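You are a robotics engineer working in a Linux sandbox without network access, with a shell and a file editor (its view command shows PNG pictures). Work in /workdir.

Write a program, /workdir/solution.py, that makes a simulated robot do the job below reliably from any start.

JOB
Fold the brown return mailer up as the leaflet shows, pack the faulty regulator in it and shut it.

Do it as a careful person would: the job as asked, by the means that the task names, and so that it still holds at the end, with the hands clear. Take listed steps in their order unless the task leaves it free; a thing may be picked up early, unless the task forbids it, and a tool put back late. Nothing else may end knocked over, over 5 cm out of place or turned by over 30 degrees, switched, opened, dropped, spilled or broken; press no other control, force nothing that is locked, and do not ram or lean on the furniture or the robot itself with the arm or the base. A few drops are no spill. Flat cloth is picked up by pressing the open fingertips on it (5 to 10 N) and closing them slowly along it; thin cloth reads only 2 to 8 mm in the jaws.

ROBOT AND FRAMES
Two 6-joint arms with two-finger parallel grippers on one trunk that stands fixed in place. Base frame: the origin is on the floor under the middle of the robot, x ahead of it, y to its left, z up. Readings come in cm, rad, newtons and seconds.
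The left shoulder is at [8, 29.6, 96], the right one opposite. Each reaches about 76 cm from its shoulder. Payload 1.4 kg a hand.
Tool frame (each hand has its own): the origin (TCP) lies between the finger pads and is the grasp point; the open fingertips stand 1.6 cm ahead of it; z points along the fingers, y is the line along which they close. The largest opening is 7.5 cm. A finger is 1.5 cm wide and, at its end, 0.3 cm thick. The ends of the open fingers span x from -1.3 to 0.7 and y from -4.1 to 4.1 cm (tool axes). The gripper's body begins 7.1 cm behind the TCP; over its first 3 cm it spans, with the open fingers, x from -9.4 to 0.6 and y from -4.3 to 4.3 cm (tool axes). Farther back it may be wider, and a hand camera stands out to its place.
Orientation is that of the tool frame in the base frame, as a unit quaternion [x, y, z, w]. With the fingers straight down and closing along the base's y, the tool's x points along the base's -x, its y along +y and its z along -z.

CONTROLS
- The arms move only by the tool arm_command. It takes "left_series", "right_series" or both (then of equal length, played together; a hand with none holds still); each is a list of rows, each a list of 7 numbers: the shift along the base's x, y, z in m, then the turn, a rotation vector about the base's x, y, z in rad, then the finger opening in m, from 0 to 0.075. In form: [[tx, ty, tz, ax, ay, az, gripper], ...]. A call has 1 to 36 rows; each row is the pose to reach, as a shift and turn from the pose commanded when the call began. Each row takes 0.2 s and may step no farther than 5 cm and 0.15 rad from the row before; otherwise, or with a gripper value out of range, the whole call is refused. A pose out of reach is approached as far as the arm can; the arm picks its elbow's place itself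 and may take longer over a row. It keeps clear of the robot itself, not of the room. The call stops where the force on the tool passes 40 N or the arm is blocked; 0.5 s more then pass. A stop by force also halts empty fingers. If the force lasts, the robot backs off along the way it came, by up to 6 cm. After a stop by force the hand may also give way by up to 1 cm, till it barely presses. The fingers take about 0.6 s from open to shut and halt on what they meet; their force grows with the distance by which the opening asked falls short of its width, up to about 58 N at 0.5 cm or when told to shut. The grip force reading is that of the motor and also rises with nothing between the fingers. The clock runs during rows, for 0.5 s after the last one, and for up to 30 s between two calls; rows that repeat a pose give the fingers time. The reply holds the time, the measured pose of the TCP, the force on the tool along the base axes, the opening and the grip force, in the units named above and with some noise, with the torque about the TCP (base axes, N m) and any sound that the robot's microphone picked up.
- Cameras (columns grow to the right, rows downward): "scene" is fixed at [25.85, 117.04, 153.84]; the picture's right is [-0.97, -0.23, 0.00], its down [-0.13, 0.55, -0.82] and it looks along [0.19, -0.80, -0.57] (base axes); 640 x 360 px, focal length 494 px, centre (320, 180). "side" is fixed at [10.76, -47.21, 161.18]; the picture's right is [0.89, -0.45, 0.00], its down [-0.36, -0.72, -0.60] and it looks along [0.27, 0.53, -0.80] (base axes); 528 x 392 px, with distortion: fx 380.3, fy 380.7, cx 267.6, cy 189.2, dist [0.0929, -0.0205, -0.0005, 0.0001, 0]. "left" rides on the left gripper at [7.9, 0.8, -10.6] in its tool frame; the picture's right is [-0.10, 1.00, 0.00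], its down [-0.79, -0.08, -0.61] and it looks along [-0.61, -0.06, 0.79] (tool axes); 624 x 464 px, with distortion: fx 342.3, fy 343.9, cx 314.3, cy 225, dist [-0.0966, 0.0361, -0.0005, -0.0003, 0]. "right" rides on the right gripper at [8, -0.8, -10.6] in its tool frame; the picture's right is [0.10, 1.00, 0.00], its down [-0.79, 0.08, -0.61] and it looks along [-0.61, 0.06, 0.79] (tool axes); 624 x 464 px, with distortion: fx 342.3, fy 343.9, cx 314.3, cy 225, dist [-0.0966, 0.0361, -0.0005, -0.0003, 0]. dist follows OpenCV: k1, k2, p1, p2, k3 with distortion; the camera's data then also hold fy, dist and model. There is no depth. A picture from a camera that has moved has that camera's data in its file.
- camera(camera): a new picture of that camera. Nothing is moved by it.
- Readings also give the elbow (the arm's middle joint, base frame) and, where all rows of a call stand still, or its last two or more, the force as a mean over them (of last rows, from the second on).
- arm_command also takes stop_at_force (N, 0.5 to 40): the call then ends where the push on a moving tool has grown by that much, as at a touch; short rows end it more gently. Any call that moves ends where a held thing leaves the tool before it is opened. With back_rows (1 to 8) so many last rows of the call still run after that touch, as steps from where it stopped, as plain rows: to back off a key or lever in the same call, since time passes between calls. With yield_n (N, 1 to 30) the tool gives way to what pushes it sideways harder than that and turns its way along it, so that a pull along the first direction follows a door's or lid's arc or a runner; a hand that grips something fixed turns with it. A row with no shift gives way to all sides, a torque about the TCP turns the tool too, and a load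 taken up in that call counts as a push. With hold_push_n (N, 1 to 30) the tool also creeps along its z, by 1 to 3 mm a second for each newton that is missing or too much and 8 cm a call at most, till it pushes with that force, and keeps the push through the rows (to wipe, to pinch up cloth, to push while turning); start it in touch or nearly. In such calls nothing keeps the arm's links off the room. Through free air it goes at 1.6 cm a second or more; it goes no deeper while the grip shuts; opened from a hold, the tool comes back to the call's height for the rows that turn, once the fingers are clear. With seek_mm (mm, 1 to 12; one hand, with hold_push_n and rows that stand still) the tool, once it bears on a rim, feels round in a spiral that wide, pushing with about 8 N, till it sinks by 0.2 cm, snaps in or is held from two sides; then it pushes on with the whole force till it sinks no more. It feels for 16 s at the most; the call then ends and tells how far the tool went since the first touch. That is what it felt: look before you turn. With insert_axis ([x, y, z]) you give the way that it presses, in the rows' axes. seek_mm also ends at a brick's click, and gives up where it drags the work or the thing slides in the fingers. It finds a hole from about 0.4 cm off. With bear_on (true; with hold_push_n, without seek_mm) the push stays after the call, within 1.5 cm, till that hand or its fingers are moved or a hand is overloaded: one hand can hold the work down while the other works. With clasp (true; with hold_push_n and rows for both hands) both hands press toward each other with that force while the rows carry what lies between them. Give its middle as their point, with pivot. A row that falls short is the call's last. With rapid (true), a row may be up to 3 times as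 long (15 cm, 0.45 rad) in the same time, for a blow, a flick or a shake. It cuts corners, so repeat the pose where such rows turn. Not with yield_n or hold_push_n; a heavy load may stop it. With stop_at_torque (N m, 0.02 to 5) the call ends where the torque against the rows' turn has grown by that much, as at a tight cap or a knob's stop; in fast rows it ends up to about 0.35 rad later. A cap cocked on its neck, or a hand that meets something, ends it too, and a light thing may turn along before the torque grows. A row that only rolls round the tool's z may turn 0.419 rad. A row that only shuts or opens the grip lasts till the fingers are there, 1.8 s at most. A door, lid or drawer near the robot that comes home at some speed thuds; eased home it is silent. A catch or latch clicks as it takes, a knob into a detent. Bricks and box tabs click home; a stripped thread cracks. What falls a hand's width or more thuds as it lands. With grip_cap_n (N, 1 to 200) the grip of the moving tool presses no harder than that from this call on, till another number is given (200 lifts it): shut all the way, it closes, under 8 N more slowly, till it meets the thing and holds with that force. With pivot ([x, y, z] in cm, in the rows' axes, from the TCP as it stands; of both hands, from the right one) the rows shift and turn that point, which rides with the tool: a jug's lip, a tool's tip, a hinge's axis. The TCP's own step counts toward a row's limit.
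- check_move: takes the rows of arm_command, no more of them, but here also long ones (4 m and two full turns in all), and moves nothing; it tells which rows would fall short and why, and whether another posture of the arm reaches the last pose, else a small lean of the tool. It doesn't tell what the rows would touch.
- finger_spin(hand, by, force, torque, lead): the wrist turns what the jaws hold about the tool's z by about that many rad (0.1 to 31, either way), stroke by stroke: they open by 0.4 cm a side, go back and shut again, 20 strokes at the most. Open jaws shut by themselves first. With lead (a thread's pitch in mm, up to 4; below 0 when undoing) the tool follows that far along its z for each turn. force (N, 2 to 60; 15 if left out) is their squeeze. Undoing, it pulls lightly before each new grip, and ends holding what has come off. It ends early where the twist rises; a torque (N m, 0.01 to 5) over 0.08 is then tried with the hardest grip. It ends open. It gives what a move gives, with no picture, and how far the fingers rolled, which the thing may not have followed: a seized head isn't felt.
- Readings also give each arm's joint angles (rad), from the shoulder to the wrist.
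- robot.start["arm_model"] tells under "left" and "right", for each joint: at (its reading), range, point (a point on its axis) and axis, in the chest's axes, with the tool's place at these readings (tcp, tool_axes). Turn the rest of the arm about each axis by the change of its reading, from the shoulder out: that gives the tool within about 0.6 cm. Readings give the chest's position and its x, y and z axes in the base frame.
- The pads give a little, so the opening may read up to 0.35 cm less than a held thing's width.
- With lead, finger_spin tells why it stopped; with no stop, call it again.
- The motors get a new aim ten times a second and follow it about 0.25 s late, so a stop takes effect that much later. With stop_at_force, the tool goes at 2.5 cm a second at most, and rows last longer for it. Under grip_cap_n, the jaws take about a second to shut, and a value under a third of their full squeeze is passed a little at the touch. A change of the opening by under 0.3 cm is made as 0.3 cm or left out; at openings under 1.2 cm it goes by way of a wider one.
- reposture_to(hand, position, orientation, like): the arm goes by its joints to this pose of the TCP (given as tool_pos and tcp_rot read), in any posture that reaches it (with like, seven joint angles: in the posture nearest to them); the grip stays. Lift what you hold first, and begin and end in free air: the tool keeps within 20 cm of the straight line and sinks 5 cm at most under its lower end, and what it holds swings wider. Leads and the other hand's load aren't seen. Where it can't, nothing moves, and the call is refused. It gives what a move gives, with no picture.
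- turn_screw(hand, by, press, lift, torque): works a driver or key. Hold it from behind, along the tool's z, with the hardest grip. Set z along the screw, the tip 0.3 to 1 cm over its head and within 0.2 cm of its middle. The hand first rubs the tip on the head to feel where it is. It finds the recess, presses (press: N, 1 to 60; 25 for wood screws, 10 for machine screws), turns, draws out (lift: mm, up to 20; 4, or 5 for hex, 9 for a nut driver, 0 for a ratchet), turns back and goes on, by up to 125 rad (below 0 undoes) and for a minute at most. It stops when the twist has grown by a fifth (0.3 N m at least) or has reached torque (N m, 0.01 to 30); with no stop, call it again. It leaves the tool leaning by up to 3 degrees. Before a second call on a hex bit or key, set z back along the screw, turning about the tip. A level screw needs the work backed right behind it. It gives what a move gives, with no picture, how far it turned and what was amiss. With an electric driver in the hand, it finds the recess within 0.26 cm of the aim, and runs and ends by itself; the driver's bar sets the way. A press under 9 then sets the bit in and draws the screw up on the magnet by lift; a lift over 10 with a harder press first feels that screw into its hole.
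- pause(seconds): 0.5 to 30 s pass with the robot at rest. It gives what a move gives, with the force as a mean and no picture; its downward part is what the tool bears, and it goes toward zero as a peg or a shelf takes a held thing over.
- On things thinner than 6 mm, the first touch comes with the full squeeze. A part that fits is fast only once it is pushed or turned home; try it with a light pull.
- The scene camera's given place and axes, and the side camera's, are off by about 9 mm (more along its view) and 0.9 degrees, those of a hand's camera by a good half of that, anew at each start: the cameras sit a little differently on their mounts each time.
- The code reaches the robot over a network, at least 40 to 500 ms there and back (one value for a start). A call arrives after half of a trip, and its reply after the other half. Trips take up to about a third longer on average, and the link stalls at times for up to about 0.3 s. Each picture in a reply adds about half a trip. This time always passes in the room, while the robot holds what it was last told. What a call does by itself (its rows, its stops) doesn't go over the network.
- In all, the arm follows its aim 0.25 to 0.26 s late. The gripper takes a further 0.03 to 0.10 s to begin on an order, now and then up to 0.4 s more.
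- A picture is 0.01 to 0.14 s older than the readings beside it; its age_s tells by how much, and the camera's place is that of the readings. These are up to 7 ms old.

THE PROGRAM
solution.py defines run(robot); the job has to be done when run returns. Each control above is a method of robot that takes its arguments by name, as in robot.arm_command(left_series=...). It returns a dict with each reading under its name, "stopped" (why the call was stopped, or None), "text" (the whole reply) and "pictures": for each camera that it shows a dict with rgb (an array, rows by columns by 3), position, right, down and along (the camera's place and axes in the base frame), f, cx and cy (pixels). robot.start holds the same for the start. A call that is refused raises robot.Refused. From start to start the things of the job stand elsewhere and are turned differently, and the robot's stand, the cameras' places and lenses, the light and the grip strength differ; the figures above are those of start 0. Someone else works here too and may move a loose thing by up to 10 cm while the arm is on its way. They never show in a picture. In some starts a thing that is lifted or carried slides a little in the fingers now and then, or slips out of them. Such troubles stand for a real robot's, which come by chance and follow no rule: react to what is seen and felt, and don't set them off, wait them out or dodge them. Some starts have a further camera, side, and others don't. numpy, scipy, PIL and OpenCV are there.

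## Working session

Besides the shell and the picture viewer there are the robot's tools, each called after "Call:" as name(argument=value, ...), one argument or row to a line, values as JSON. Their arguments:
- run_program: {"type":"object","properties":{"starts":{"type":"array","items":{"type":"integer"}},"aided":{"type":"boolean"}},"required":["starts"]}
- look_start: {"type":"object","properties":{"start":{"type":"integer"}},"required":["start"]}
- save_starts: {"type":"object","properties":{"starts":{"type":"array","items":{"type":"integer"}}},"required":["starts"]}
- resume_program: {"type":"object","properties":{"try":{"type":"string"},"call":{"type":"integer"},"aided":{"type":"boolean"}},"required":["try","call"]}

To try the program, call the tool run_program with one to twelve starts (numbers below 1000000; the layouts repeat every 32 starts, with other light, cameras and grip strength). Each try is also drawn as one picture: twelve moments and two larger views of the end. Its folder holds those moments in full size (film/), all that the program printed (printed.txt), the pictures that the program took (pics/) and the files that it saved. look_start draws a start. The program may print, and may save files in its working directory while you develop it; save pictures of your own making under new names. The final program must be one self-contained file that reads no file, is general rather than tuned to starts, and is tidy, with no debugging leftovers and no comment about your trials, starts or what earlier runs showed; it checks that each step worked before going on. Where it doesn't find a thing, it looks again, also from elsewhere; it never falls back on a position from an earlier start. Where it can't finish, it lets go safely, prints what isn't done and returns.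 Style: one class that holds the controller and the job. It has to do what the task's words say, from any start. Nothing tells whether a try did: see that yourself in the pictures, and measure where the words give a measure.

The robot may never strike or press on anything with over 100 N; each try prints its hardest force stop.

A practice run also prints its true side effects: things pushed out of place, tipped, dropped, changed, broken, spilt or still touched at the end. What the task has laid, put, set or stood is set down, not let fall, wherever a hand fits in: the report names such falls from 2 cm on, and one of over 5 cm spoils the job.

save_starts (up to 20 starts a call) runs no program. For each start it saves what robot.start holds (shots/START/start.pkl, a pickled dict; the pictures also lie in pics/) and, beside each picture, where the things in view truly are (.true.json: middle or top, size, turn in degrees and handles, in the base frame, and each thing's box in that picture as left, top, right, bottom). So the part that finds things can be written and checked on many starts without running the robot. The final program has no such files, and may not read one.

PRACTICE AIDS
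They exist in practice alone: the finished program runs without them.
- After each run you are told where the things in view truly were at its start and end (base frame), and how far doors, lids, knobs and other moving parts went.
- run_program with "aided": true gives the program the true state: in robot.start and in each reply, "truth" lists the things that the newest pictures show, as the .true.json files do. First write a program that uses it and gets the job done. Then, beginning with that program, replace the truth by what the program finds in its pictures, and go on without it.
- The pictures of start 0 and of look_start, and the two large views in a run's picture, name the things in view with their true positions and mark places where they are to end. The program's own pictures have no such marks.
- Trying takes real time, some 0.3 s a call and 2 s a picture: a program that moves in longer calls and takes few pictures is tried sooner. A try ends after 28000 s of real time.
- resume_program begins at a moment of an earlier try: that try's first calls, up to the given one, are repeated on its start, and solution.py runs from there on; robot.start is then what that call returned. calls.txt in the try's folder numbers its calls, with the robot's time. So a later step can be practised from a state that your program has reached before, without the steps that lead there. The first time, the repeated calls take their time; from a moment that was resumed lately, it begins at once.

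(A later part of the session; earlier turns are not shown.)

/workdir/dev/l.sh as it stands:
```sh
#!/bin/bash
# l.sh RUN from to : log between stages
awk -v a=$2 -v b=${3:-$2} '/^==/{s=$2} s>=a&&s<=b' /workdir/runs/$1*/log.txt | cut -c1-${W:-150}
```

```bash
cd /workdir && cat src/arm.py
```

```text
STIFFNESS = np.array([250, 350, 250, 20, 22, 18.])
JOINTS = [0, 1, 3, 4, 5, 6]
ELBOW_STRAIGHT, SHOULDER_AHEAD, WRIST_LINK = 0.24, 2.0, 7.39
KNUCKLE = np.array([-4.4, 0, -16.64])
TIP = np.array([0.3, 0, 1.6])
MOUNTING_PLATE = np.array([[-12, -46, 77], [17, 46, 87]])
TILTS = np.array([(0, 0, 0)] + [rotz(way) @ (rad(tilt), 0, 0) for tilt in (4, 8, 12, 17, 22, 28) for way in range(0, 360, 30)])
PITCHES = np.outer(rad(np.arange(-28, 29, 4)), (0, 1, 0))
Pose = namedtuple('Pose', 'place turn opening point push', defaults=(0.0, TIP, np.zeros(3)))
# Balls that cover a finger (at no opening) and the rest of the hand: x, y, z in the tool frame and radius.
FINGER_BALLS = np.array([(-0.3, 0.15, 0.9, 0.7), (-0.8, 0.3, -0.7, 1.1), (-0.5, 0.6, -2.6, 1.2), (-2.9, 0.6, -2.6, 1.2),
                         (-0.7, 0.9, -5, 1.5), (-3.1, 0.9, -5, 1.5), (-5.5, 0.9, -5.2, 1.5), (-7.6, 0.9, -6, 1.2)])
HAND_BALLS = np.array([(x, y, -9, 2.3) for x in (-7.4, -4.4, -1.4) for y in (-2.3, 2.3)]
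                      + [(x, y, -7.9, 1) for x in (-8.6, -5.8, -3, -0.2) for y in (-3.7, 3.7)]
                      + [(-4.4, 0, -13, 3.3), (-4.4, 0, -17, 3.6), (1.5, 0, -12.5, 1), (4.5, 0, -12, 1), (8.3, 0, -11.3, 2.1)])
FINGER_ENDS, WHOLE_HAND = 8, 2 * len(FINGER_BALLS) + len(HAND_BALLS)


class Hitch(Exception):
    """A step did not go as planned."""


class Unfinished(Exception):
    """A step failed at every attempt."""


class Arm:
    def start_arms(self, robot):
        self.robot, self.reply = robot, robot.start
        chest = np.array(self.reply['chest position'])
        self.arm = {}
        self.reply['arm_model'] = self.reply.get('arm_model') or MODEL  # DEV
        for hand, model in self.reply['arm_model'].items():
            self.arm[hand] = dict(at=np.array(model['at'])[JOINTS], range=np.array(model['range'])[JOINTS],
                                  point=np.array(model['point'])[JOINTS] + chest, axis=unit(np.array(model['axis'])[JOINTS]),
                                  tcp=np.array(model['tcp']) + chest,
                                  turn=Rotation.from_matrix(np.array(model['tool_axes']).T).as_matrix())
        self.aim = {hand: self.read(hand) for hand in HANDS}
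        self.opening = {hand: self.reply[hand + '_width'] for hand in HANDS}
        self.obstacles, self.adrift, self.random = {'mounting plate': MOUNTING_PLATE}, set(HANDS), np.random.default_rng(0)
        self.holder, self.clicks, self.attempt = None, 0, 0

    # ---- kinematics

    def read(self, hand):
        return np.array(self.reply[hand + '_tool_pos']), Rotation.from_quat(self.reply[hand + '_tcp_rot']).as_matrix()

    def joints(self, hand):
        return np.array(self.reply[hand + '_joint angles'])[JOINTS]

    def force(self, hand):
        return np.array(self.reply[hand + '_contact_force'])

    def forward(self, hand, q):
        """Place and turn of the tool, with the axis and a point of each joint."""
        arm, R, t, axes, points = self.arm[hand], np.eye(3), np.zeros(3), [], []
        for axis, point, angle in zip(arm['axis'], arm['point'], q - arm['at']):
            axes.append(R @ axis)
            points.append(R @ point + t)
            turn = rotv(axis * angle)
            t, R = t + R @ (point - turn @ point), R @ turn
        return R @ arm['tcp'] + t, R @ arm['turn'], np.array(axes), np.array(points)

    def inverse(self, hand, p, R):
        """Joint readings for true poses, and how far they stay from their ends (negative: out of reach)."""
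        arm = self.arm[hand]
        base, shoulder, elbow, wrist, knuckle, _ = arm['point']
        upper, fore = np.linalg.norm(elbow - shoulder), np.linalg.norm(wrist - elbow)
        out = p + R @ KNUCKLE - (*base[:2], shoulder[2])
        ahead, mirror = unit(out * (1, 1, 0)), np.sign(arm['axis'][0, 2])
        pitch = np.arctan2((R[..., 2] * ahead).sum(-1), R[..., 2, 2]) % (2 * np.pi)
        sway = np.arccos(np.clip(mirror * (R[..., 2] * np.cross(UP, ahead)).sum(-1), -1, 1))
        across = np.cos(pitch)[..., None] * ahead - np.sin(pitch)[..., None] * UP
        r = (out * ahead).sum(-1) - SHOULDER_AHEAD - WRIST_LINK * np.sin(pitch)
        h = out[..., 2] - WRIST_LINK * np.cos(pitch)
        bend = (r * r + h * h - upper ** 2 - fore ** 2) / (2 * upper * fore)
        crook = np.arccos(np.clip(bend, -1, 1))
        lift = np.arctan2(r, h) - np.arctan2(fore * np.sin(crook), upper + fore * np.cos(crook))
        q = np.stack([mirror * np.arctan2(ahead[..., 1], ahead[..., 0]), lift, crook + ELBOW_STRAIGHT, pitch - lift - crook - ELBOW_STRAIGHT,
                      sway, -mirror * np.arctan2((R[..., 1] * across).sum(-1), (R[..., 0] * across).sum(-1))], -1) - self.x[OFFSET[hand]]
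        low, high = arm['range'].T
        return q, np.minimum(np.minimum(q - low, high - q).min(-1), 2 * (0.99 - bend))

    def misreading(self, hand, x):
        return x[OFFSET[hand]] + x[PLAY[hand]]

    def tool(self, hand, x=None):
        """Where the tool truly is, by the estimate."""
        q, (p, R) = self.joints(hand), self.read(hand)
        before, after = self.forward(hand, q), self.forward(hand, q + self.misreading(hand, self.x if x is None else x))
        return p + after[0] - before[0], after[1] @ before[1].T @ R

    def aim_for(self, hand, p, R, point, push):
        """The pose to command so that this point of the tool is truly at p and pushes with that force."""
        q = self.inverse(hand, p - R @ point, R)[0]
        at, turn, axes, points = self.forward(hand, q + self.x[OFFSET[hand]])
        after = self.forward(hand, q - 0.7 * self.x[PLAY[hand]] + np.cross(axes, p - points) @ push / 100 / STIFFNESS)
        return p - R @ point + after[0] - at, after[1] @ turn.T @ R

    def plan(self, hand, poses, moving=None, pinch=False):
        """Commands for poses in the base frame, each tilted as little as keeps the arm within reach and clear.

        The crease named as moving, and all that it carries, is meant to be touched.
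        A pinch keeps one tilt throughout, and that in the plane of the pads.
        """
        place, turn, opening, point, push = (np.array(column) for column in zip(*poses))
        tilts = PITCHES if pinch else TILTS
        R = Rotation.from_rotvec(tilts).as_matrix()
        R = turn[:, None] @ R if pinch else R @ turn[:, None]
        q, margin = self.inverse(hand, place[:, None] - (R @ point[:, None, :, None])[..., 0], R)
        gap = self.clearance(hand, q.reshape(-1, 6), opening.max(), FINGER_ENDS, moving).reshape(margin.shape)
        cost = deg(np.linalg.norm(tilts, axis=1)) ** 2 / 30 + 400 * np.maximum(0.12 - margin, 0) + 8 * np.maximum(1 - gap, 0) ** 2
        change = deg(np.linalg.norm(tilts[:, None] - tilts, axis=-1)) ** 2 * (1000 if pinch else 0.25)
        for i in range(len(poses) - 1, 0, -1):
            cost[i - 1] += (cost[i] + change).min(1)
        chosen = [cost[0].argmin()]
        for row in cost[1:]:
            chosen.append((row + change[chosen[-1]]).argmin())
        picked = np.arange(len(poses)), chosen
        self.planned = deg(np.linalg.norm(tilts[chosen], axis=1)).max(), margin[picked].min(), gap[picked].min()  # DEV
        if self.planned[0] > 13 or self.planned[2] < 0: print('   plan', hand, moving, 'tilt %.0f margin %.2f gap %.1f' % self.planned, gap[picked].argmin(), len(poses))  # DEV
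        if margin[picked].min() < 0.02:
            raise Hitch('out of reach')
        return [(*self.aim_for(hand, place[i], R[i, k], point[i], push[i]), opening[i]) for i, k in enumerate(chosen)]

    # ---- free paths

    def balls(self, hand, postures, opening):
        """Centres (for each posture) and radii of the balls that cover an arm; the fingers come first."""
        arm, R, t, links = self.arm[hand], np.eye(3)[None], np.zeros((1, 3)), []
        for axis, point, angles in zip(arm['axis'], arm['point'], (postures - arm['at']).T):
            turn = Rotation.from_rotvec(np.outer(angles, axis)).as_matrix()
            t, R = t + (R @ (point - turn @ point)[..., None])[..., 0], R @ turn
            links.append((R, t))
        finger = FINGER_BALLS + (0, opening / 2, 0, 0)
        tool = np.vstack([np.stack([finger, finger * (1, -1, 1, 1)], 1).reshape(-1, 4), HAND_BALLS])
        _, _, elbow, wrist, knuckle, _ = arm['point']
        crook = 6 * unit(np.cross(wrist - elbow, arm['axis'][2]))
        parts = ((5, arm['tcp'] + tool[:, :3] @ arm['turn'].T, tool[:, 3]),
                 (3, np.array([knuckle + 2.5 * arm['axis'][4], (knuckle + wrist) / 2]), [4.4, 4]),
                 (2, np.linspace(wrist, elbow + crook, 6), np.linspace(4.3, 6, 6)))
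        centres = [points @ links[link][0].transpose(0, 2, 1) + links[link][1][:, None] for link, points, _ in parts]
        return np.concatenate(centres, 1), np.concatenate([radii for _, _, radii in parts])

    def clearance(self, hand, postures, opening, skip=0, moving=None):
        """For each posture, the arm's distance from the mailer, the furniture and the other arm."""
        centres, radii = self.balls(hand, postures + self.x[OFFSET[hand]], opening)
        centres, radii, other = centres[:, skip:], radii[skip:], other_hand(hand)
        others, other_radii = self.balls(other, self.joints(other)[None] + self.x[OFFSET[other]], self.opening[other])
        gaps = [centres[..., 2] - TABLE, distance_to_panels(panel_frames(self.x), centres, moving),
                (np.linalg.norm(centres[:, :, None] - others, axis=-1) - other_radii).min(-1) - 1]
        for low, high in self.obstacles.values():
            gaps.append(np.linalg.norm(centres - np.clip(centres, low, high), axis=-1))
        return (np.min(gaps, 0) - radii).min(1)

    def route(self, hand, goal, opening, margin=3.0):
        """Postures that lead to the goal through free air: the shortest way over random stations."""
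        start, (low, high) = self.joints(hand), self.arm[hand]['range'].T
        random, scale = self.random, np.array([45, 45, 30, 15, 15, 8.])
        stations = start + random.uniform(-0.1, 1.1, (160, 1)).clip(0, 1) * (goal - start)
        stations += random.uniform(0.15, 1, (160, 1)) * random.normal((0, -0.4, 0.1, -0.2, 0, 0), (.3, .3, .3, .35, .3, .2), (160, 6))
        stations = np.clip(stations, low + (0.1, 0.1, 0.5, 0.1, 0.1, 0.1), high - 0.1)
        stations = np.vstack([start, goal, stations[self.clearance(hand, stations, opening) > margin][:60]])
        length = np.linalg.norm((stations[:, None] - stations) * scale, axis=-1) + 3
        tight, cost, checked = self.clearance(hand, stations[:2], opening), length.copy(), set()
        while True:
            came_from = dijkstra(cost, indices=1, return_predecessors=True)[1]
            path = [0]
            while path[-1] != 1:
                path.append(came_from[path[-1]])
            fresh = {(min(a, b), max(a, b)) for a, b in zip(path, path[1:])} - checked
            if not fresh or len(checked) > 400:
                return stations[path]
            for a, b in fresh:
                postures = np.linspace(stations[a], stations[b], int(length[a, b] / 1.5) + 2)
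                from_ends = np.linalg.norm((postures[:, None] - stations[:2]) * scale, axis=-1)
                wanted = np.minimum(margin, (tight - 0.3 + 0.15 * from_ends).min(1))
                cost[a, b] = cost[b, a] = length[a, b] + 30 * np.maximum(wanted - self.clearance(hand, postures, opening), 0).sum()
            checked |= fresh

    # ---- motion

    def call(self, control, **arguments):
        self.reply = {**self.reply, **getattr(self.robot, control)(**arguments)}
        self.clicks += sum(line.count('click') for line in self.reply['text'].splitlines() if line.startswith('heard'))
        self.note(control, arguments)  # DEV

    def wait(self, seconds):
        self.call('pause', seconds=seconds)

    def rows(self, hand, way, step, turn):
        (p0, R0), g0, rows = self.aim[hand], self.opening[hand], []
        for p1, R1, g1 in way:
            p1, R1, g1 = p0 if p1 is None else p1, R0 if R1 is None else R1, g0 if g1 is None else g1
            swing = logr(R1 @ R0.T)
            count = int(max(1, np.ceil(np.linalg.norm(p1 - p0) / step), np.ceil(np.linalg.norm(swing) / turn)))
            rows += [(p0 + (p1 - p0) * s, rotv(swing * s) @ R0, g0 + (g1 - g0) * s) for s in np.arange(1, count + 1) / count]
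            p0, R0, g0 = p1, R1, g1
        return rows

    def go(self, ways, step=3.0, turn=0.13, carrying=False, **options):
        """Lead each hand through its list of (place, turn, opening); card that slips off a finger is no reason to stop."""
        series = {hand: self.rows(hand, way, step, turn) for hand, way in ways.items()}
        count = max(map(len, series.values()))
        series = {hand: [rows[int(np.ceil((i + 1) * len(rows) / count)) - 1] for i in range(count)] for hand, rows in series.items()}
        for first in range(0, count, 36):
            call = {}
            for hand, rows in series.items():
                p0, R0 = self.aim[hand]
                call[hand + '_series'] = [[*((p - p0) / 100).tolist(), *logr(R @ R0.T).tolist(), float(np.clip(g, 0, 7.5)) / 100]
                                          for p, R, g in rows[first:first + 36]]
            self.call('arm_command', **call, **options)
            stopped = self.reply['stopped'] or ''
            short = stopped or 'out of reach' in self.reply['text']
            wanted = {hand: series[hand][first:] if hand in series else [(*self.aim[hand], self.opening[hand])] for hand in HANDS}
            for hand in HANDS:
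                if hand in series and not short:
                    p, R, self.opening[hand] = wanted[hand][:36][-1]
                    self.aim[hand] = p, R
                elif hand in series or stopped:
                    self.aim[hand], self.opening[hand] = self.read(hand), self.reply[hand + '_width']
                    self.adrift.add(hand)
            self.restate()  # DEV
            if 'left the tool' in stopped and not carrying:
                row = int(re.search(r'row (\d+)', stopped)[1])
                return self.go({hand: way[row:] or way[-1:] for hand, way in wanted.items()}, step + 0.1, turn + 0.005, **options)
            if short:
                raise Hitch(stopped or 'a hand fell short of its aim')

    def move(self, hand, *way, **options):
        self.go({hand: way}, **options)

    def insist(self, hand, pose, most=1.5):
        """Make up for what the soft joints give under load, by no more than so far."""
        begin = self.aim[hand][0]
        for _ in range(3):
            p, R = self.tool(hand)
            miss = pose.place - p - R @ pose.point
            if np.linalg.norm(miss) < 0.15:
                return
            shift = self.aim[hand][0] + miss - begin
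            self.move(hand, (begin + shift * min(1, most / np.linalg.norm(shift)), None, None))

    def travel(self, hand, target, **options):
        """Go to the target round whatever is in the way. After a stop, the commanded pose is named anew there."""
        p, R, opening = target
        opening = self.opening[hand] if opening is None else opening
        stations, way = self.route(hand, self.inverse(hand, p, R)[0] + self.x[OFFSET[hand]], max(opening, self.opening[hand])), []
        for a, b in zip(stations, stations[1:]):
            fine = [self.forward(hand, q)[:2] for q in np.linspace(a, b, 12)]
            need = max(max(np.linalg.norm(u[0] - v[0]) / 4, np.linalg.norm(logr(u[1] @ v[1].T)) / 0.125) for u, v in zip(fine, fine[1:]))
            way += [(*self.forward(hand, q)[:2], None) for q in np.linspace(a, b, int(11 * need) + 2)[1:]]
        way = [(p1, R1, None if i < 2 else opening) for i, (p1, R1, _) in enumerate(way[:-1])] + [(p, R, opening)]
        self.move(hand, *way, step=4.5, turn=0.14, **options)
        if hand in self.adrift:
            self.call('reposture_to', hand=hand, position=p.tolist(), orientation=Rotation.from_matrix(R).as_quat().tolist(),
                      like=self.reply[hand + '_joint angles'])
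            self.adrift.remove(hand)
            self.restate()  # DEV
```

```bash
cd /workdir && cat src/see.py; cat src/dev.py
```

```text
PLAY_SIZE = rad(np.array([.15, .15, .15, .4, .5, .5]))
CAMERA, SIGHT = np.array([8, 0, -10.6]), unit([-0.35, 0, 0.94])
EDGE_PLACES = np.arange(16, 44, 0.5)
LABEL_HEIGHT = TABLE + 3.1
FINGER_CORNER = np.array([[0.7, -3.87, 1.4], [0.7, 3.87, 1.4]])


def lattice(*axes):
    return np.stack(np.meshgrid(*axes, indexing='ij'), -1).reshape(-1, len(axes))


def sample(image, pixels):
    """The image at these pixels (rows by columns by 2), 0 outside it."""
    return cv2.remap(image, *np.moveaxis(pixels.astype(np.float32), -1, 0), cv2.INTER_LINEAR)


def find_fingertip(rgb, pixel, reach=36, zoom=4):
    """The topmost point of the dark finger near this pixel, if the ground behind it is bright."""
    u, v = np.round(pixel).astype(int)
    patch = rgb[v - reach:v + reach + 10, u - reach:u + reach, 0].astype(np.float32)
    patch = cv2.resize(patch, None, fx=zoom, fy=zoom, interpolation=cv2.INTER_CUBIC)
    ground, finger = np.median(patch[:reach * zoom // 2]), np.percentile(patch[-10 * zoom:], 15)
    if ground < finger * 1.6 + 15:
        return None
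    mask = (patch < (ground + finger) / 2).astype(np.uint8)
    mask = cv2.morphologyEx(mask, cv2.MORPH_OPEN, cv2.getStructuringElement(cv2.MORPH_ELLIPSE, (15, 15)))
    count, labels, stats, _ = cv2.connectedComponentsWithStats(mask)
    if count < 2:
        return None
    ys, xs = np.nonzero(labels == 1 + stats[1:, 4].argmax())
    if ys.min() < 2:
        return None
    return np.array([xs[ys < ys.min() + 3 * zoom].mean() + .5, ys.min()]) / zoom - .5 + (u - reach, v - reach)


class See:
    def start_estimate(self):
        self.x = np.zeros(STATES)
        spread = np.full(STATES, rad(0.1))
        self.x[2], spread[:3] = TABLE + CARD / 2, 0.05
        for hand in HANDS:
            spread[OFFSET[hand]], spread[PLAY[hand]] = rad(np.array([.6, .6, .8, 2, 2, 2])), PLAY_SIZE
            spread[MOUNT[hand]] = [.3, .3, .3, .008, .008, .008]
        self.P, self.before = np.diag(spread ** 2), self.x.copy()
        self.seen_from = {hand: self.joints(hand) for hand in HANDS}
        self.edge, self.edge_votes, self.grey = 22.0, np.zeros(len(EDGE_PLACES)), {}
        self.tray, self.regulator, self.fixed = None, None, []

    def expect(self, index, value, spread):
        """Forget what was known of these states and take a new guess."""
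        index = np.atleast_1d(np.arange(STATES)[index])
        self.P[index, :] = self.P[:, index] = 0
        self.P[index, index] = np.square(spread)
        if value is not None:
            self.x[index] = value

    def loosen(self, index, spread):
        self.P[index, index] += np.square(spread)

    def view(self, pic, x=None):
        """Turn and place of a picture's camera, and its shift and turn for each state."""
        hand, x, J = pic['camera'], self.x if x is None else x, np.zeros((6, STATES))
        if hand not in HANDS:
            return given_view(pic), J
        (R, t), (p0, R0), (p1, R1) = given_view(pic), self.read(hand), self.tool(hand, x)
        mount = x[MOUNT[hand]]
        t = p1 + R1 @ (R0.T @ (t - p0) + mount[:3])
        _, _, axes, points = self.forward(hand, self.joints(hand) + self.misreading(hand, x))
        J[:, OFFSET[hand]] = J[:, PLAY[hand]] = np.vstack([np.cross(axes, t - points).T, axes.T])
        J[:, MOUNT[hand]] = np.kron(np.eye(2), R1)
        return (R1 @ rotv(mount[3:]) @ R0.T @ R, t), J

    def bare_table(self, view, rays):
        """Which rays meet the table where only the mailer can lie."""
        spot = view[1][:2] + rays[:, :2] * (TABLE - view[1][2]) / np.minimum(rays[:, 2:], -1e-3)
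        bare = (spot[:, 0] > self.edge + 1) & (spot[:, 0] < self.edge + 42) & (spot[:, 1] > -35) & (spot[:, 1] < 62)
        return bare if self.tray is None else bare & (np.linalg.norm(spot - self.tray[:2], axis=1) > 12)

    def develop(self, camera, pic):
        """Add maps of how brown and how bright each pixel is, where an arm hides things, and what is surely card (1) or not (-1)."""
        pic = dict(pic, camera=camera)
        height, width = pic['rgb'].shape[:2]
        smooth = cv2.GaussianBlur(pic['rgb'].astype(np.float32), (0, 0), 0.7) + 6
        brown, bright = np.log(smooth[..., 0] / smooth[..., 2]), np.log(smooth.mean(2))
        view, pixels = self.view(pic)[0], lattice(np.arange(4, height, 8), np.arange(4, width, 8))[:, ::-1]
        rays = rays_of(pic, view, pixels)
        bare = self.bare_table(view, rays)
        bright -= np.percentile(bright, 85)
        tint, light = brown[4::8, 4::8].ravel(), bright[4::8, 4::8].ravel()
        table = bare & (light > -0.6) & (tint < self.grey.get(camera, 9) + 0.15)
        if table.sum() > 100:
            self.grey[camera] = np.median(tint[table & (tint < np.percentile(tint[table], 20) + 0.12)])
        brown -= self.grey.get(camera, 0.2)
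        hidden = ((bright < -0.72) & (brown < 0.18)) | (bright < -1.45)
        hidden = cv2.dilate(cv2.morphologyEx(hidden.astype(np.uint8), cv2.MORPH_OPEN, np.ones((7, 7), np.uint8)), np.ones((5, 5), np.uint8))
        for hand in HANDS:
            centres, radii = self.balls(hand, self.joints(hand)[None] + self.x[OFFSET[hand]], 0)
            for centre, radius in zip(centres[0, -6:], radii[-6:]):
                depth = (centre - view[1]) @ view[0][:, 2]
                if hand != camera and depth > 8:
                    cv2.circle(hidden, np.round(project(pic, view, centre)).astype(int), int(radius * pic['f'] / depth), 1, -1)
        bare = cv2.resize(bare.reshape(-1, len(range(4, width, 8))).astype(np.float32), (width, height))
        card = np.minimum(np.clip((brown - 0.19) / 0.1, -1, 1), bare) * (1 - hidden)
        return dict(pic, brown=brown, bright=bright, hidden=hidden.astype(np.float32), card=card, pixels=pixels)

    def search(self, pic, middle, reach, swing):
        """The stand near this one at which the mailer's outline best parts card from table, and the share of it that does."""
        view, x = self.view(pic)[0], self.x.copy()
        for step, turn, gap in ((2, 8, 1.3), (0.5, 2, 0.6)):
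            x[STAND] = middle
            frames = panel_frames(x)
            inside, outside = (carry(frames, RIM_PANEL, RIM_POINT + side * gap * RIM_NORMAL) for side in (-1, 1))
            clear = np.flatnonzero(np.isinf(cast(frames, view[1], outside - view[1]).min(1)))[::3]
            probes = np.vstack([inside[clear], outside[clear]])
            flat = (probes[:, :2] - middle[:2]) @ rotv(middle[2] * UP)[:2, :2]
            changes = lattice(*(np.arange(-most, most + 0.01, by) for most, by in ((reach, step), (reach, step), (swing, turn))))
            stands, scores = middle + changes * (1, 1, rad(1)), []
            for some in np.array_split(stands, len(stands) // 2000 + 1):
                points = np.dstack([stood(some, flat), np.tile(probes[:, 2], (len(some), 1))])
                scores.append(sample(pic['card'], project(pic, view, points)) @ np.repeat([0.5, -0.5], len(clear)) / len(clear))
            scores = np.concatenate(scores)
            best = (scores - 0.002 * np.linalg.norm(changes / (step, step, turn), axis=1)).argmax()
            middle, reach, swing = stands[best], 2, 8
        return middle, scores[best]

    def overlap(self, pic, x):
        """How many of the picture's cells agree with this estimate as to where card is, and how many don't."""
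        view, card = self.view(pic, x)[0], pic['card'][4::8, 4::8].ravel()
        sure = (card > 0.5) | (card < -0.95)
        covered = np.isfinite(cast(panel_frames(x), view[1], rays_of(pic, view, pic['pixels'])[sure]).min(1, initial=np.inf))
        return (covered & (card[sure] > 0)).sum(), (covered != (card[sure] > 0)).sum()

    def edge_model(self, pic, view, frames, x):
        """The edges that should show: panel, point on the blank, way across in the picture, and what lies either side."""
        count = len(RIM_PANEL)
        panel, fold, face = np.tile(RIM_PANEL, 2), np.tile(RIM_FOLD, 2), np.repeat([1., -1.], count)
        local, outward = np.tile(RIM_POINT, (2, 1)) + face[:, None] * UP * CARD / 2, np.tile(RIM_NORMAL, (2, 1))
        point, out = carry(frames, panel, local), carry(frames, panel, outward, False)
        normal = frames[0][panel, :, 2] * face[:, None]
        sight = unit(view[1] - point)
        face_shows = (normal * sight).sum(1) > 0.08
        pixel = project(pic, view, point)
        height, width = pic['rgb'].shape[:2]
        depth = (point - view[1]) @ view[0][:, 2]
        cut_width = (out * sight).sum(1) * CARD * pic['f'] / np.maximum(depth, 1)
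        keep = np.where(face_shows, (cut_width < 0.7) | (cut_width > 1.5), cut_width > 0.7)
        keep &= ~fold | ((face < 0) & (x[5 + panel] > rad(55)))
        keep &= (depth > 3) & (np.abs(pixel - (width / 2, height / 2)) < (width / 2 - 4, height / 2 - 4)).all(1)
        panel, fold, local, point, out, normal, pixel, face_shows, cut_width = (
            a[keep] for a in (panel, fold, local, point, out, normal, pixel, face_shows, cut_width))
        along = project(pic, view, point + 0.02 * np.cross(normal, out)) - pixel
        across = unit(along[:, ::-1] * (1, -1) + 1e-12)
        inward = np.where(face_shows[:, None], out, normal)
        across *= np.sign(((pixel - project(pic, view, point - 0.02 * inward)) * across).sum(1))[:, None]
        hits = cast(frames, view[1], point - view[1])
        hits[np.arange(len(panel)), panel] = np.inf
        seen = hits.min(1, initial=np.inf) > 0.995
        backed = np.zeros(len(panel), bool)
        for reach in (1.5, 4) if len(panel) else ():
            rays = rays_of(pic, view, pixel + reach * across)
            backed |= np.isfinite(cast(frames, view[1], rays).min(1)) | ~self.bare_table(view, rays)
        # kind 0: face | table, 1: face | cut, 2: cut | table, 3: cut | other, 4: face | other
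        both = face_shows & (cut_width > 1.5)
        kind = np.where(fold, 4 * (both | backed), np.where(both, 1, np.where(face_shows, 4 * backed, 2 + backed)))
        return panel[seen], local[seen], pixel[seen], across[seen], kind[seen]

    def edge_rows(self, pic, view, J_view, frames, x, panel, local, across):
        """The edges' pixels, and how far each state moves them across."""
        point = carry(frames, panel, local)
        pixel = project(pic, view, point)
        slope = np.stack([((project(pic, view, point + e * 1e-3) - pixel) * across).sum(1) for e in np.eye(3)], 1) * 1e3
        J = -np.c_[slope, np.cross(point - view[1], slope)] @ J_view
        J[:, POSE] = np.c_[slope, np.cross(point - x[:3], slope)]
        every = np.arange(1, len(PANELS))
        axes, pivots = carry(frames, every, AXIS[1:], False), carry(frames, every, PIVOT[1:])
        J[:, CREASES] = CHAIN[panel] * (np.cross(axes, point[:, None] - pivots) * slope[:, None]).sum(2)
        return pixel, J

    def edge_strength(self, pic, pixel, across, kind, offsets):
        """How much the picture looks like each edge at these offsets across it (0 to 1), and where it is hidden."""
        def at(name, shift):
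            pixels = pixel[:, None] + (offsets + shift)[None, :, None] * across[:, None]
            return sample(pic[name], np.clip(pixels, 0, np.array(pic[name].shape[::-1]) - 1))
        fades, lightens = at('brown', -1.5) - at('brown', 1.5), at('bright', 1.2) - at('bright', -1.2)
        bare, card = np.clip((0.35 - at('brown', 3.5)) / 0.15, 0, 1), np.clip((at('brown', -3) - 0.12) / 0.12, 0, 1)
        strength = np.choose(kind[:, None], [fades / 0.25 * bare * card, -lightens / 0.4 * card,
                                             (lightens / 0.5 + np.maximum(fades, 0) / 0.6) * bare,
                                             lightens / 0.4, np.hypot(lightens, fades) / 0.3 * card])
        hidden = np.maximum(at('hidden', -2), at('hidden', 2)) > 0.1
        return np.where(hidden, 0, np.tanh(np.maximum(strength, 0))), hidden

    def edges_found(self, pic, x, slack):
        """For each point of an edge that should show, how strongly it does so within this many pixels."""
        _, _, *edges = self.edge_model(pic, self.view(pic, x)[0], panel_frames(x), x)
        if not len(edges[0]):
            return np.zeros(0)
        strength, hidden = self.edge_strength(pic, *edges, np.arange(-slack, slack + 1.))
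        return strength.max(1)[~hidden.any(1)]

    def fit(self, pic, x, rounds=(24, 16, 10, 6, 4, 3)):
        """Pull the estimate, beginning at x, onto the picture's edges."""
        x, prior = x.copy(), np.linalg.inv(self.P)
        information = prior
        for widest in rounds:
            (view, J_view), frames = self.view(pic, x), panel_frames(x)
            panel, local, pixel, across, kind = self.edge_model(pic, view, frames, x)
            if len(panel) < 5:
                break
            _, J = self.edge_rows(pic, view, J_view, frames, x, panel, local, across)
            reach = np.clip(3 * np.sqrt(((J @ self.P) * J).sum(1)), 3, widest)
            offsets = np.arange(-widest - .5, widest + .6, 0.5)
            strength, _ = self.edge_strength(pic, pixel, across, kind, offsets)
            a, b, c = strength[:, :-2], strength[:, 1:-1], strength[:, 2:]
            peak = np.where((b >= a) & (b > c) & (b > 0.2) & (np.abs(offsets[1:-1]) <= reach[:, None]), b, 0)
            where = offsets[1:-1] + 0.25 * np.clip((a - c) / np.minimum(a - 2 * b + c, -1e-6), -1, 1)
            change = np.zeros(STATES)
            for share in (0.6, 0.4, 0.3, 0.25):
                width = np.maximum(reach * share, 0.9)
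                miss = where - (J @ change)[:, None]
                vote = peak ** 2 * np.exp(-0.5 * (miss / width[:, None]) ** 2)
                total = vote.sum(1) + 1e-9
                weight = total / (total + 0.15) / (1.6 * width) ** 2
                information = prior + J.T @ (J * weight[:, None])
                change = np.linalg.solve(information, J.T @ (weight * (vote * where).sum(1) / total) - prior @ (x - self.x))
            x += change
        return x, information

    def seat_camera(self, hand, pic):
        """Refine the camera's seat by where the open fingertips show."""
        def pixels(x):
            p, R = self.tool(hand, x)
            return project(pic, self.view(pic, x)[0], p + FINGER_CORNER @ R.T)
        expected = pixels(self.x)
        found = [find_fingertip(pic['rgb'], pixel) for pixel in expected]
        if any(tip is None for tip in found):
            return False
        H = np.zeros((4, STATES))
        for i in range(STATES)[MOUNT[hand]]:
            H[:, i] = (pixels(self.x + 1e-4 * np.eye(STATES)[i]) - expected).ravel() / 1e-4
        miss, S = (np.array(found) - expected).ravel(), H @ self.P @ H.T + 1.5 ** 2 * np.eye(4)
        if miss @ np.linalg.solve(S, miss) > 20:
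            return False
        gain = np.linalg.solve(S, H @ self.P).T
        self.x, self.P = self.x + gain @ miss, self.P - gain @ H @ self.P
        return True

    def moved_on(self, hand):
        """The joints' play is only partly what it was at the last look."""
        q = self.joints(hand)
        kept = np.ones(STATES)
        kept[PLAY[hand]] = 0.85 * np.exp(-np.linalg.norm(q - self.seen_from[hand]) / 0.8)
        self.seen_from[hand] = q
        self.x, self.P = self.x * kept, self.P * np.outer(kept, kept)
        self.P[PLAY[hand], PLAY[hand]] += np.diag((1 - kept[PLAY[hand]] ** 2) * PLAY_SIZE ** 2)

    def scan(self, pic, x, name, guess):
        """Try a crease at the angles about and between its former one and the one expected, with some favour for that."""
        low, high = sorted((guess, deg(self.before[crease(name)])))
        x, angles = x.copy(), np.r_[guess, np.arange(low - 16, high + 17, 3 if name in ('back', 'lid') else 5)]
        scores = []
        for angle in angles:
            x[crease(name)] = rad(angle)
            support = (self.edges_found(pic, x, 5) - 0.3).sum() - 0.3 * self.overlap(pic, x)[1]
            scores.append(support - min(((angle - guess) / 8) ** 2, 8))
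        return rad(angles[np.argmax(scores)])

    def track(self, pic, guesses, stand, least=0):
        """Fit the estimate to a hand's picture, beginning at this stand; False if that doesn't come out right."""
        before, begin = (self.x.copy(), self.P.copy()), self.x.copy()
        begin[STAND] += change_of(self.x[STAND], stand)
        if guesses:
            begin[STAND] = self.fit(pic, begin)[0][STAND]
        for name, guess in guesses.items():
            begin[crease(name)] = self.scan(pic, begin, name, guess)
            self.expect(crease(name), begin[crease(name)], rad(5))
        x, information = self.fit(pic, begin)
        self.surprise = (x - self.x) @ np.linalg.solve(self.P, x - self.x)  # DEV
        if (x - self.x) @ np.linalg.solve(self.P, x - self.x) > 40:
            self.expect(STAND, begin[STAND], (1.5, 1.5, rad(4)))
            x, information = self.fit(pic, begin)
        (right, wrong), edges = self.overlap(pic, x), self.edges_found(pic, x, 2)
        share = ((edges > 0.3).sum() + 5) / (len(edges) + 7)
        self.seen = right, wrong, 100 * share, len(edges)  # DEV
        good = share > (0.42 if wrong < 40 + 0.2 * right else 0.53) and right >= least and wrong < 80 + right
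        self.x, self.P = (x, np.linalg.inv(information)) if good else before
        return good

    def update(self, pic, guesses, reach=0, swing=0, touched=True):
        """Take in a hand's picture, first searching so far around; the guesses are for creases that have just been worked."""
        self.moved_on(pic['camera'])
        if touched:
            self.loosen(STAND, vec(0.3, 0.3, rad(1)))
            self.loosen(np.arange(STATES)[CREASES], np.where(np.abs(self.x[CREASES]) > 0.1, rad(1), rad(0.1)))
        for name in self.fixed:
            self.expect(crease(name), rad(90), rad(1))
        for name, guess in guesses.items():
            self.expect(crease(name), rad(guess), rad(20))
        if not reach and self.track(pic, guesses, self.x[STAND]):
            return True
        stand, score = self.search(pic, self.x[STAND], reach or 12, swing or 32)
        self.found = stand * (1, 1, 57.3), score  # DEV
        return score > (0.3 if swing > 90 else 0.1) and self.track(pic, guesses, stand, 150)

    def picture(self, camera):
        self.call('camera', camera=camera)
        return self.develop(camera, self.reply['pictures'][camera])

    def look(self, hand, **guesses):
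        found = self.update(self.picture(hand), guesses)
        self.compare(hand, guesses)  # DEV
        if not found:
            raise Hitch('the mailer is not as expected')

    def look_from_afar(self, hand, target, distance=34, swing=0, pitch=8, roll=0):
        """Point a hand's camera at a place, as nearly from this side and distance as the arm can."""
        out = target[:2] - self.arm[hand]['point'][0, :2]
        changes = lattice([0, -20, 20, -40, 40], np.arange(0, 50, 7), [0, -15, 15], [0, -5, 5, 10])
        views = changes[np.argsort(np.linalg.norm(changes / (2, 1, 1, 0.4), axis=1))] + (swing, pitch, roll, distance)
        R = np.array([down(deg(np.arctan2(out[1], out[0])) + view[0], *view[1:3]) for view in views])
        p = target - R @ CAMERA - views[:, 3:] * (R @ SIGHT)
        q, margin = self.inverse(hand, p, R)
        usable = np.flatnonzero((margin > 0.2) & (self.clearance(hand, q, 7.5) > 3))
        if not len(usable):
            raise Hitch('no place to look from')
        self.travel(hand, (*self.aim_for(hand, p[usable[0]], R[usable[0]], np.zeros(3), np.zeros(3)), 7.5))
        return self.picture(hand)

    def note_table_edge(self, pic):
        """Count for each x of EDGE_PLACES along how much of it the picture shows table ahead and something else behind."""
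        spots = lattice(EDGE_PLACES, np.arange(-36, 56), [TABLE]).reshape(len(EDGE_PLACES), -1, 3)
        table = np.clip((0.25 - pic['brown']) / 0.1, -1, 1) * (1 - pic['hidden'])
        ahead, behind = (sample(table, project(pic, self.view(pic)[0], spots + (shift, 0, 0))) for shift in (1, -1))
        clear = inland((spots[..., :2] - self.x[:2]) @ rotv(self.x[5] * UP)[:2, :2]) == 0
        self.edge_votes += (np.maximum(np.minimum(ahead, -behind), 0) * clear).sum(1)
        if self.tray is None and self.edge_votes.max() > 5:
            self.edge = EDGE_PLACES[np.convolve(self.edge_votes, [1, 2, 3, 2, 1], 'same').argmax()]

    def find_label(self, pic):
        """The regulator's middle and the way of its axis, by the red label on its top; None if that doesn't show."""
        red, green, blue = np.moveaxis(np.log(cv2.GaussianBlur(pic['rgb'].astype(np.float32), (0, 0), 1) + 6), -1, 0)
        mask = cv2.morphologyEx((red + blue - 2 * green > 0.25).astype(np.uint8), cv2.MORPH_CLOSE, np.ones((5, 5), np.uint8))
        count, labels, stats, _ = cv2.connectedComponentsWithStats(mask)
        view = self.view(pic)[0]
        for i in 1 + np.argsort(-stats[1:, 4])[:8]:
            rays = rays_of(pic, view, np.argwhere(labels == i)[:, ::-1])
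            spots = view[1][:2] + rays[:, :2] * (LABEL_HEIGHT - view[1][2]) / np.minimum(rays[:, 2:], -1e-3)
            middle, (variances, axes) = spots.mean(0), np.linalg.eigh(np.cov(spots.T, bias=True))
            width, length = np.sqrt(12 * np.maximum(variances, 0))
            self.label = width, length  # DEV
            if self.edge < middle[0] < self.edge + 48 and abs(middle[1]) < 55 and 0.7 < width < 2 and 1.5 < length < 3.2:
                return np.r_[middle, np.arctan2(axes[1, 1], axes[0, 1])]
        return None
import pickle,builtins
LOG=[]
def print(*a):
    LOG.append(' '.join(map(str,a)))
    if __name__=='__main__' and 'Fake' in globals(): builtins.print(*a)
np.set_printoptions(precision=2, suppress=True, linewidth=170)
TRUE={'front wall':'front','back wall':'back','lid':'lid','tuck flap':'tuck'}
for _w,_s in (('left','L'),('right','R')):
    TRUE.update({_w+' outer wall':'outer'+_s,_w+' wall top':'top'+_s,_w+' inner wall':'inner'+_s,_w+' lid wing':'wing'+_s,_w+' front ear':'frontear'+_s,_w+' back ear':'backear'+_s})
def true_state(truth):
    ang={TRUE[t['name'][20:]]:t['now'] for t in truth or [] if 'now' in t and t['name'][20:] in TRUE}
    m=[t for t in truth or [] if t['name']=='brown return mailer']; pose=None
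    if m:
        pose=np.r_[m[0]['centre'],m[0]['yaw'],m[0]['tilt']]
        if m[0]['tilt']==0:
            ys=[]
            for t in truth:
                k=TRUE.get(t['name'][20:])
                if k in('outerL','outerR','front','back') or (k in('topL','topR','innerL','innerR','lid','tuck')):
                    a=AXIS[PANEL[k]]; ys.append(wrap(deg(np.arctan2(t['axis'][1],t['axis'][0])-np.arctan2(a[1],a[0]))-pose[3]))
            if ys: pose[3]+=np.clip(np.median(ys),-.5,.5)
    return pose,ang
class Dev:
    n=0; stage=0; last={}; truth=None; seen=(0,0,0,0); found=None; surprise=0; PEEK=True
    def start_dev(self):
        self.log=[]
        if 'RESUME' in globals():
            self.__dict__.update(pickle.loads(RESUME)); self.stage_count=0; self.truth=[]; self.stage=globals().get('STAGE',self.stage)
    def state(self): return pickle.dumps({k:v for k,v in self.__dict__.items() if k not in('log','robot','reply','arm','truth')})
    def note(self,control,args):
        self.n+=1; r=self.reply; kw={}
        if control=='camera':
            self.truth=r.get('truth'); kw=dict(cam=args['camera'],tag='',pic=r['pictures'][args['camera']],truth=self.truth)
        else:
            extra=[l for l in r['text'].split('\n') if not l.startswith(('left_','right_','clock','chest')) and 'joints allow' not in l and 'stops so far' not in l]
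            if extra: print('  #%d'%self.n,[l[:110] for l in extra])
        import sys; f=sys._getframe(); st=[]
        while f: st.append(f.f_code.co_name); f=f.f_back
        self.log.append(dict(kind='pic' if kw else 'move',n=self.n,state=self.state(),stack=st[2:8],r={k:v for k,v in r.items() if k not in('pictures','arm_model')},**kw))
    def restate(self):
        if self.log: self.log[-1]['state']=self.state()
    def save(self):
        pickle.dump(self.log,open('log.pkl','wb')); open('log.txt','w').write('\n'.join(LOG)+'\n'); builtins.print(self.stage,self.n,LOG[-1][:150])
    def changes(self,ang):
        ch={k:ang[k] for k in PANEL if k in ang and abs(ang[k]-self.last.get(k,0))>2.5}; self.last=dict(self.last,**ch)
        return ' '.join('%s %.0f'%kv for kv in ch.items())
    def peek(self,cam):
        if not self.PEEK or self.truth is None: return
        self.call('camera',camera=cam); pose,ang=true_state(self.truth); self.log[-1]['tag']='peek'
        print('#%d peek'%self.n,cam[0],'' if pose is None or not pose[4] else 'tilt %d'%pose[4],self.changes(ang),'F',rotv([0,0,-self.x[5]])@self.force(cam),'w',self.reply[cam+'_width']); self.restate()
    def trouble(self):
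        import traceback,sys
        print('   at #%d'%self.n,'>'.join(f.name for f in traceback.extract_tb(sys.exc_info()[2])[1:]))
    def compare(self,cam,guesses):
        pose,ang=true_state(self.truth); s=''
        if pose is not None:
            s='err(%.1f %.1f %.1f)%s '%(self.x[0]-pose[0],self.x[1]-pose[1],wrap(deg(self.x[5])-pose[3]),' t%d'%pose[4] if pose[4] else '')
        s+=self.changes(ang)+' | '+' '.join('%s%s=%.0f'%(k,'' if abs(self.angle(k)-ang.get(k,self.angle(k)))<6 else '!(%.0f)'%ang[k],self.angle(k)) for k in list(PANEL)[1:] if k in guesses or abs(self.angle(k)-ang.get(k,self.angle(k)))>6)
        print('#%d'%self.n,cam[0],'(%.1f %.1f %.0f)'%(*self.x[:2],deg(self.x[5])),s,'%d/%d %d%%%d s%.0f'%(*(self.seen+(0,0))[:4],self.surprise),'' if self.found is None else 'f%.2f'%self.found[1]); self.found=None; self.restate()
    def compare_regulator(self):
        t=[t for t in self.truth or [] if 'faulty' in t['name'] and 'centre' in t]
        print('#%d reg'%self.n,self.regulator*(1,1,57.3),np.array(self.label),t and (t[0]['centre'],t[0]['yaw'],t[0]['tilt'])); self.restate()
    def inB(self,p): return rotv([0,0,-self.x[5]])@(p-np.r_[self.x[:2],TABLE])
    def achieve(self,task,work,done=None,creases=()):
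        self.stage_count=getattr(self,'stage_count',0)+1
        if self.stage_count<self.stage: return
        if self.stage_count>globals().get('LAST',99): raise SystemExit
        self.stage=self.stage_count
        Job.achieve(self,task,work,done,creases)
class X(Dev,Job,Arm,See):
    def __init__(self,robot):
        self.start_arms(robot); self.start_estimate(); self.start_dev()
```

```bash
cd /workdir && ls runs | tail -30 && bash dev/l.sh 073_start14 20 20 | head -60; cat dev/b.py dev/split.py
```

```text
061_start21
062_start21
063_start10
063_start21
063_start3
063_start7
064_start21
064_start7
065_start21
066_start1
066_start10
066_start3
066_start5
067_start0
067_start2
067_start4
067_start6
067_start8
067_start9
068_start2
069_start2
070_start2
071_start2
072_start2
073_start11
073_start12
073_start13
073_start14
073_start15
073_start16
== 20 folding the crease "lid" 306
#309 r (42.0 11.9 -85) err(1.0 -0.5 -1.2) wingL 93 | front=90 842/22 84%239 s12 
#312 r (41.8 11.7 -85) err(0.8 -0.7 -1.2)  |  443/2 98%117 s11 
#315 l (41.9 11.8 -85) err(0.9 -0.6 -1.1)  |  273/2 92%68 s3 
#317 peek l  lid 64 tuck 98 F [1.39 0.99 3.  ] w 3.54
#319 peek l  lid 74 tuck 87 F [-2.79 -2.18  3.9 ] w 4.17
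#322 peek l  lid 87 tuck 32 F [-0.16 -1.89 21.7 ] w 4.96
#328 l (41.8 12.1 -85) err(0.4 -0.3 -1.0) lid 54 tuck 51 | lid=51 tuck!(51)=90 496/27 61%269 s8 f0.58
   not yet folding the crease "lid" [51]
#331 r (42.2 12.0 -85) err(0.8 -0.4 -1.0)  | tuck!(51)=90 428/3 96%54 s14 
#334 l (42.2 12.0 -85) err(0.8 -0.4 -1.0)  | tuck!(51)=90 635/239 49%84 s2 f0.18
Trouble while folding the crease "lid": the mailer is not as expected
   at #334 <lambda>>shut_lid>approach>look
#339 l (42.1 12.7 -86) err(0.7 0.3 -1.7)  | lid=57 tuck!(51)=89 408/33 73%270 s13 f0.63
#342 r (42.3 12.1 -86) err(0.9 -0.3 -1.3)  | tuck!(51)=89 412/7 88%95 s11 
#345 l (42.3 12.1 -86) err(0.9 -0.3 -1.3)  | tuck!(51)=89 761/287 50%86 s12 f0.22
Trouble while folding the crease "lid": the mailer is not as expected
   at #345 <lambda>>shut_lid>approach>look
#350 l (42.1 12.7 -86) err(0.7 0.3 -1.6)  | lid=56 tuck!(51)=87 411/24 75%259 s10 f0.59
#353 r (42.3 12.2 -85) err(0.9 -0.2 -1.2)  | tuck!(51)=87 404/8 88%94 s9 
#356 l (42.3 12.2 -85) err(0.9 -0.2 -1.2)  | tuck!(51)=87 735/251 48%84 s12 f0.26
Trouble while folding the crease "lid": the mailer is not as expected
   at #356 <lambda>>shut_lid>approach>look
Not done: folding the crease "lid", and all that comes after it.
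"""b.py exp.py [RUN CALL]: build solution.py from src + experiment, optionally with the state of an earlier try"""
import sys,pickle,glob
d=pickle.load(open('/workdir/shots/0/start.pkl','rb'))
src='MODEL=%r\n'%d['arm_model']
if len(sys.argv)>2:
    r=sorted(glob.glob('/workdir/runs/%s*'%sys.argv[2]))[-1]
    e=[e for e in pickle.load(open(r+'/log.pkl','rb')) if e['n']==int(sys.argv[3])][0]
    src+='RESUME=%r\n'%e['state']; print(r,e['kind'],e['r']['clock'])
if len(sys.argv)>4: src+='STAGE=%s\n'%sys.argv[4]
if len(sys.argv)>5: src+='LAST=%s\n'%sys.argv[5]
src+=''.join(open('/workdir/src/'+f).read()+'\n' for f in ['geo.py','arm.py','see.py','job.py','dev.py'])+open('/workdir/dev/'+sys.argv[1]).read()
compile(src,'s','exec'); open('/workdir/solution.py','w').write(src)
def run(robot):
    c=X(robot); move=c.move
    def split(hand,*way,**o):
        import sys
        if len(way)<8 or sys._getframe(2).f_code.co_name!=WHERE: return move(hand,*way,**o)
        for i in range(0,len(way),EVERY):
            move(hand,*way[i:i+EVERY],**o)
            c.call('camera',camera=CAM or hand); pose,ang=true_state(c.truth); p,R=c.tool(hand)
            print('#%d'%c.n,i,' '.join('%s %.0f'%(k,ang[k]) for k in NAMES if k in ang),'tilt',None if pose is None else pose[4],'tip',c.inB(p+R@TIP).round(1),'F',(rotv([0,0,-c.x[5]])@c.force(hand)).round(0),c.reply[hand+'_width'])
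    X.move=lambda s,*a,**o: split(*a,**o)
    try: c.do_job()
    except SystemExit: pass
    finally: c.save()
```

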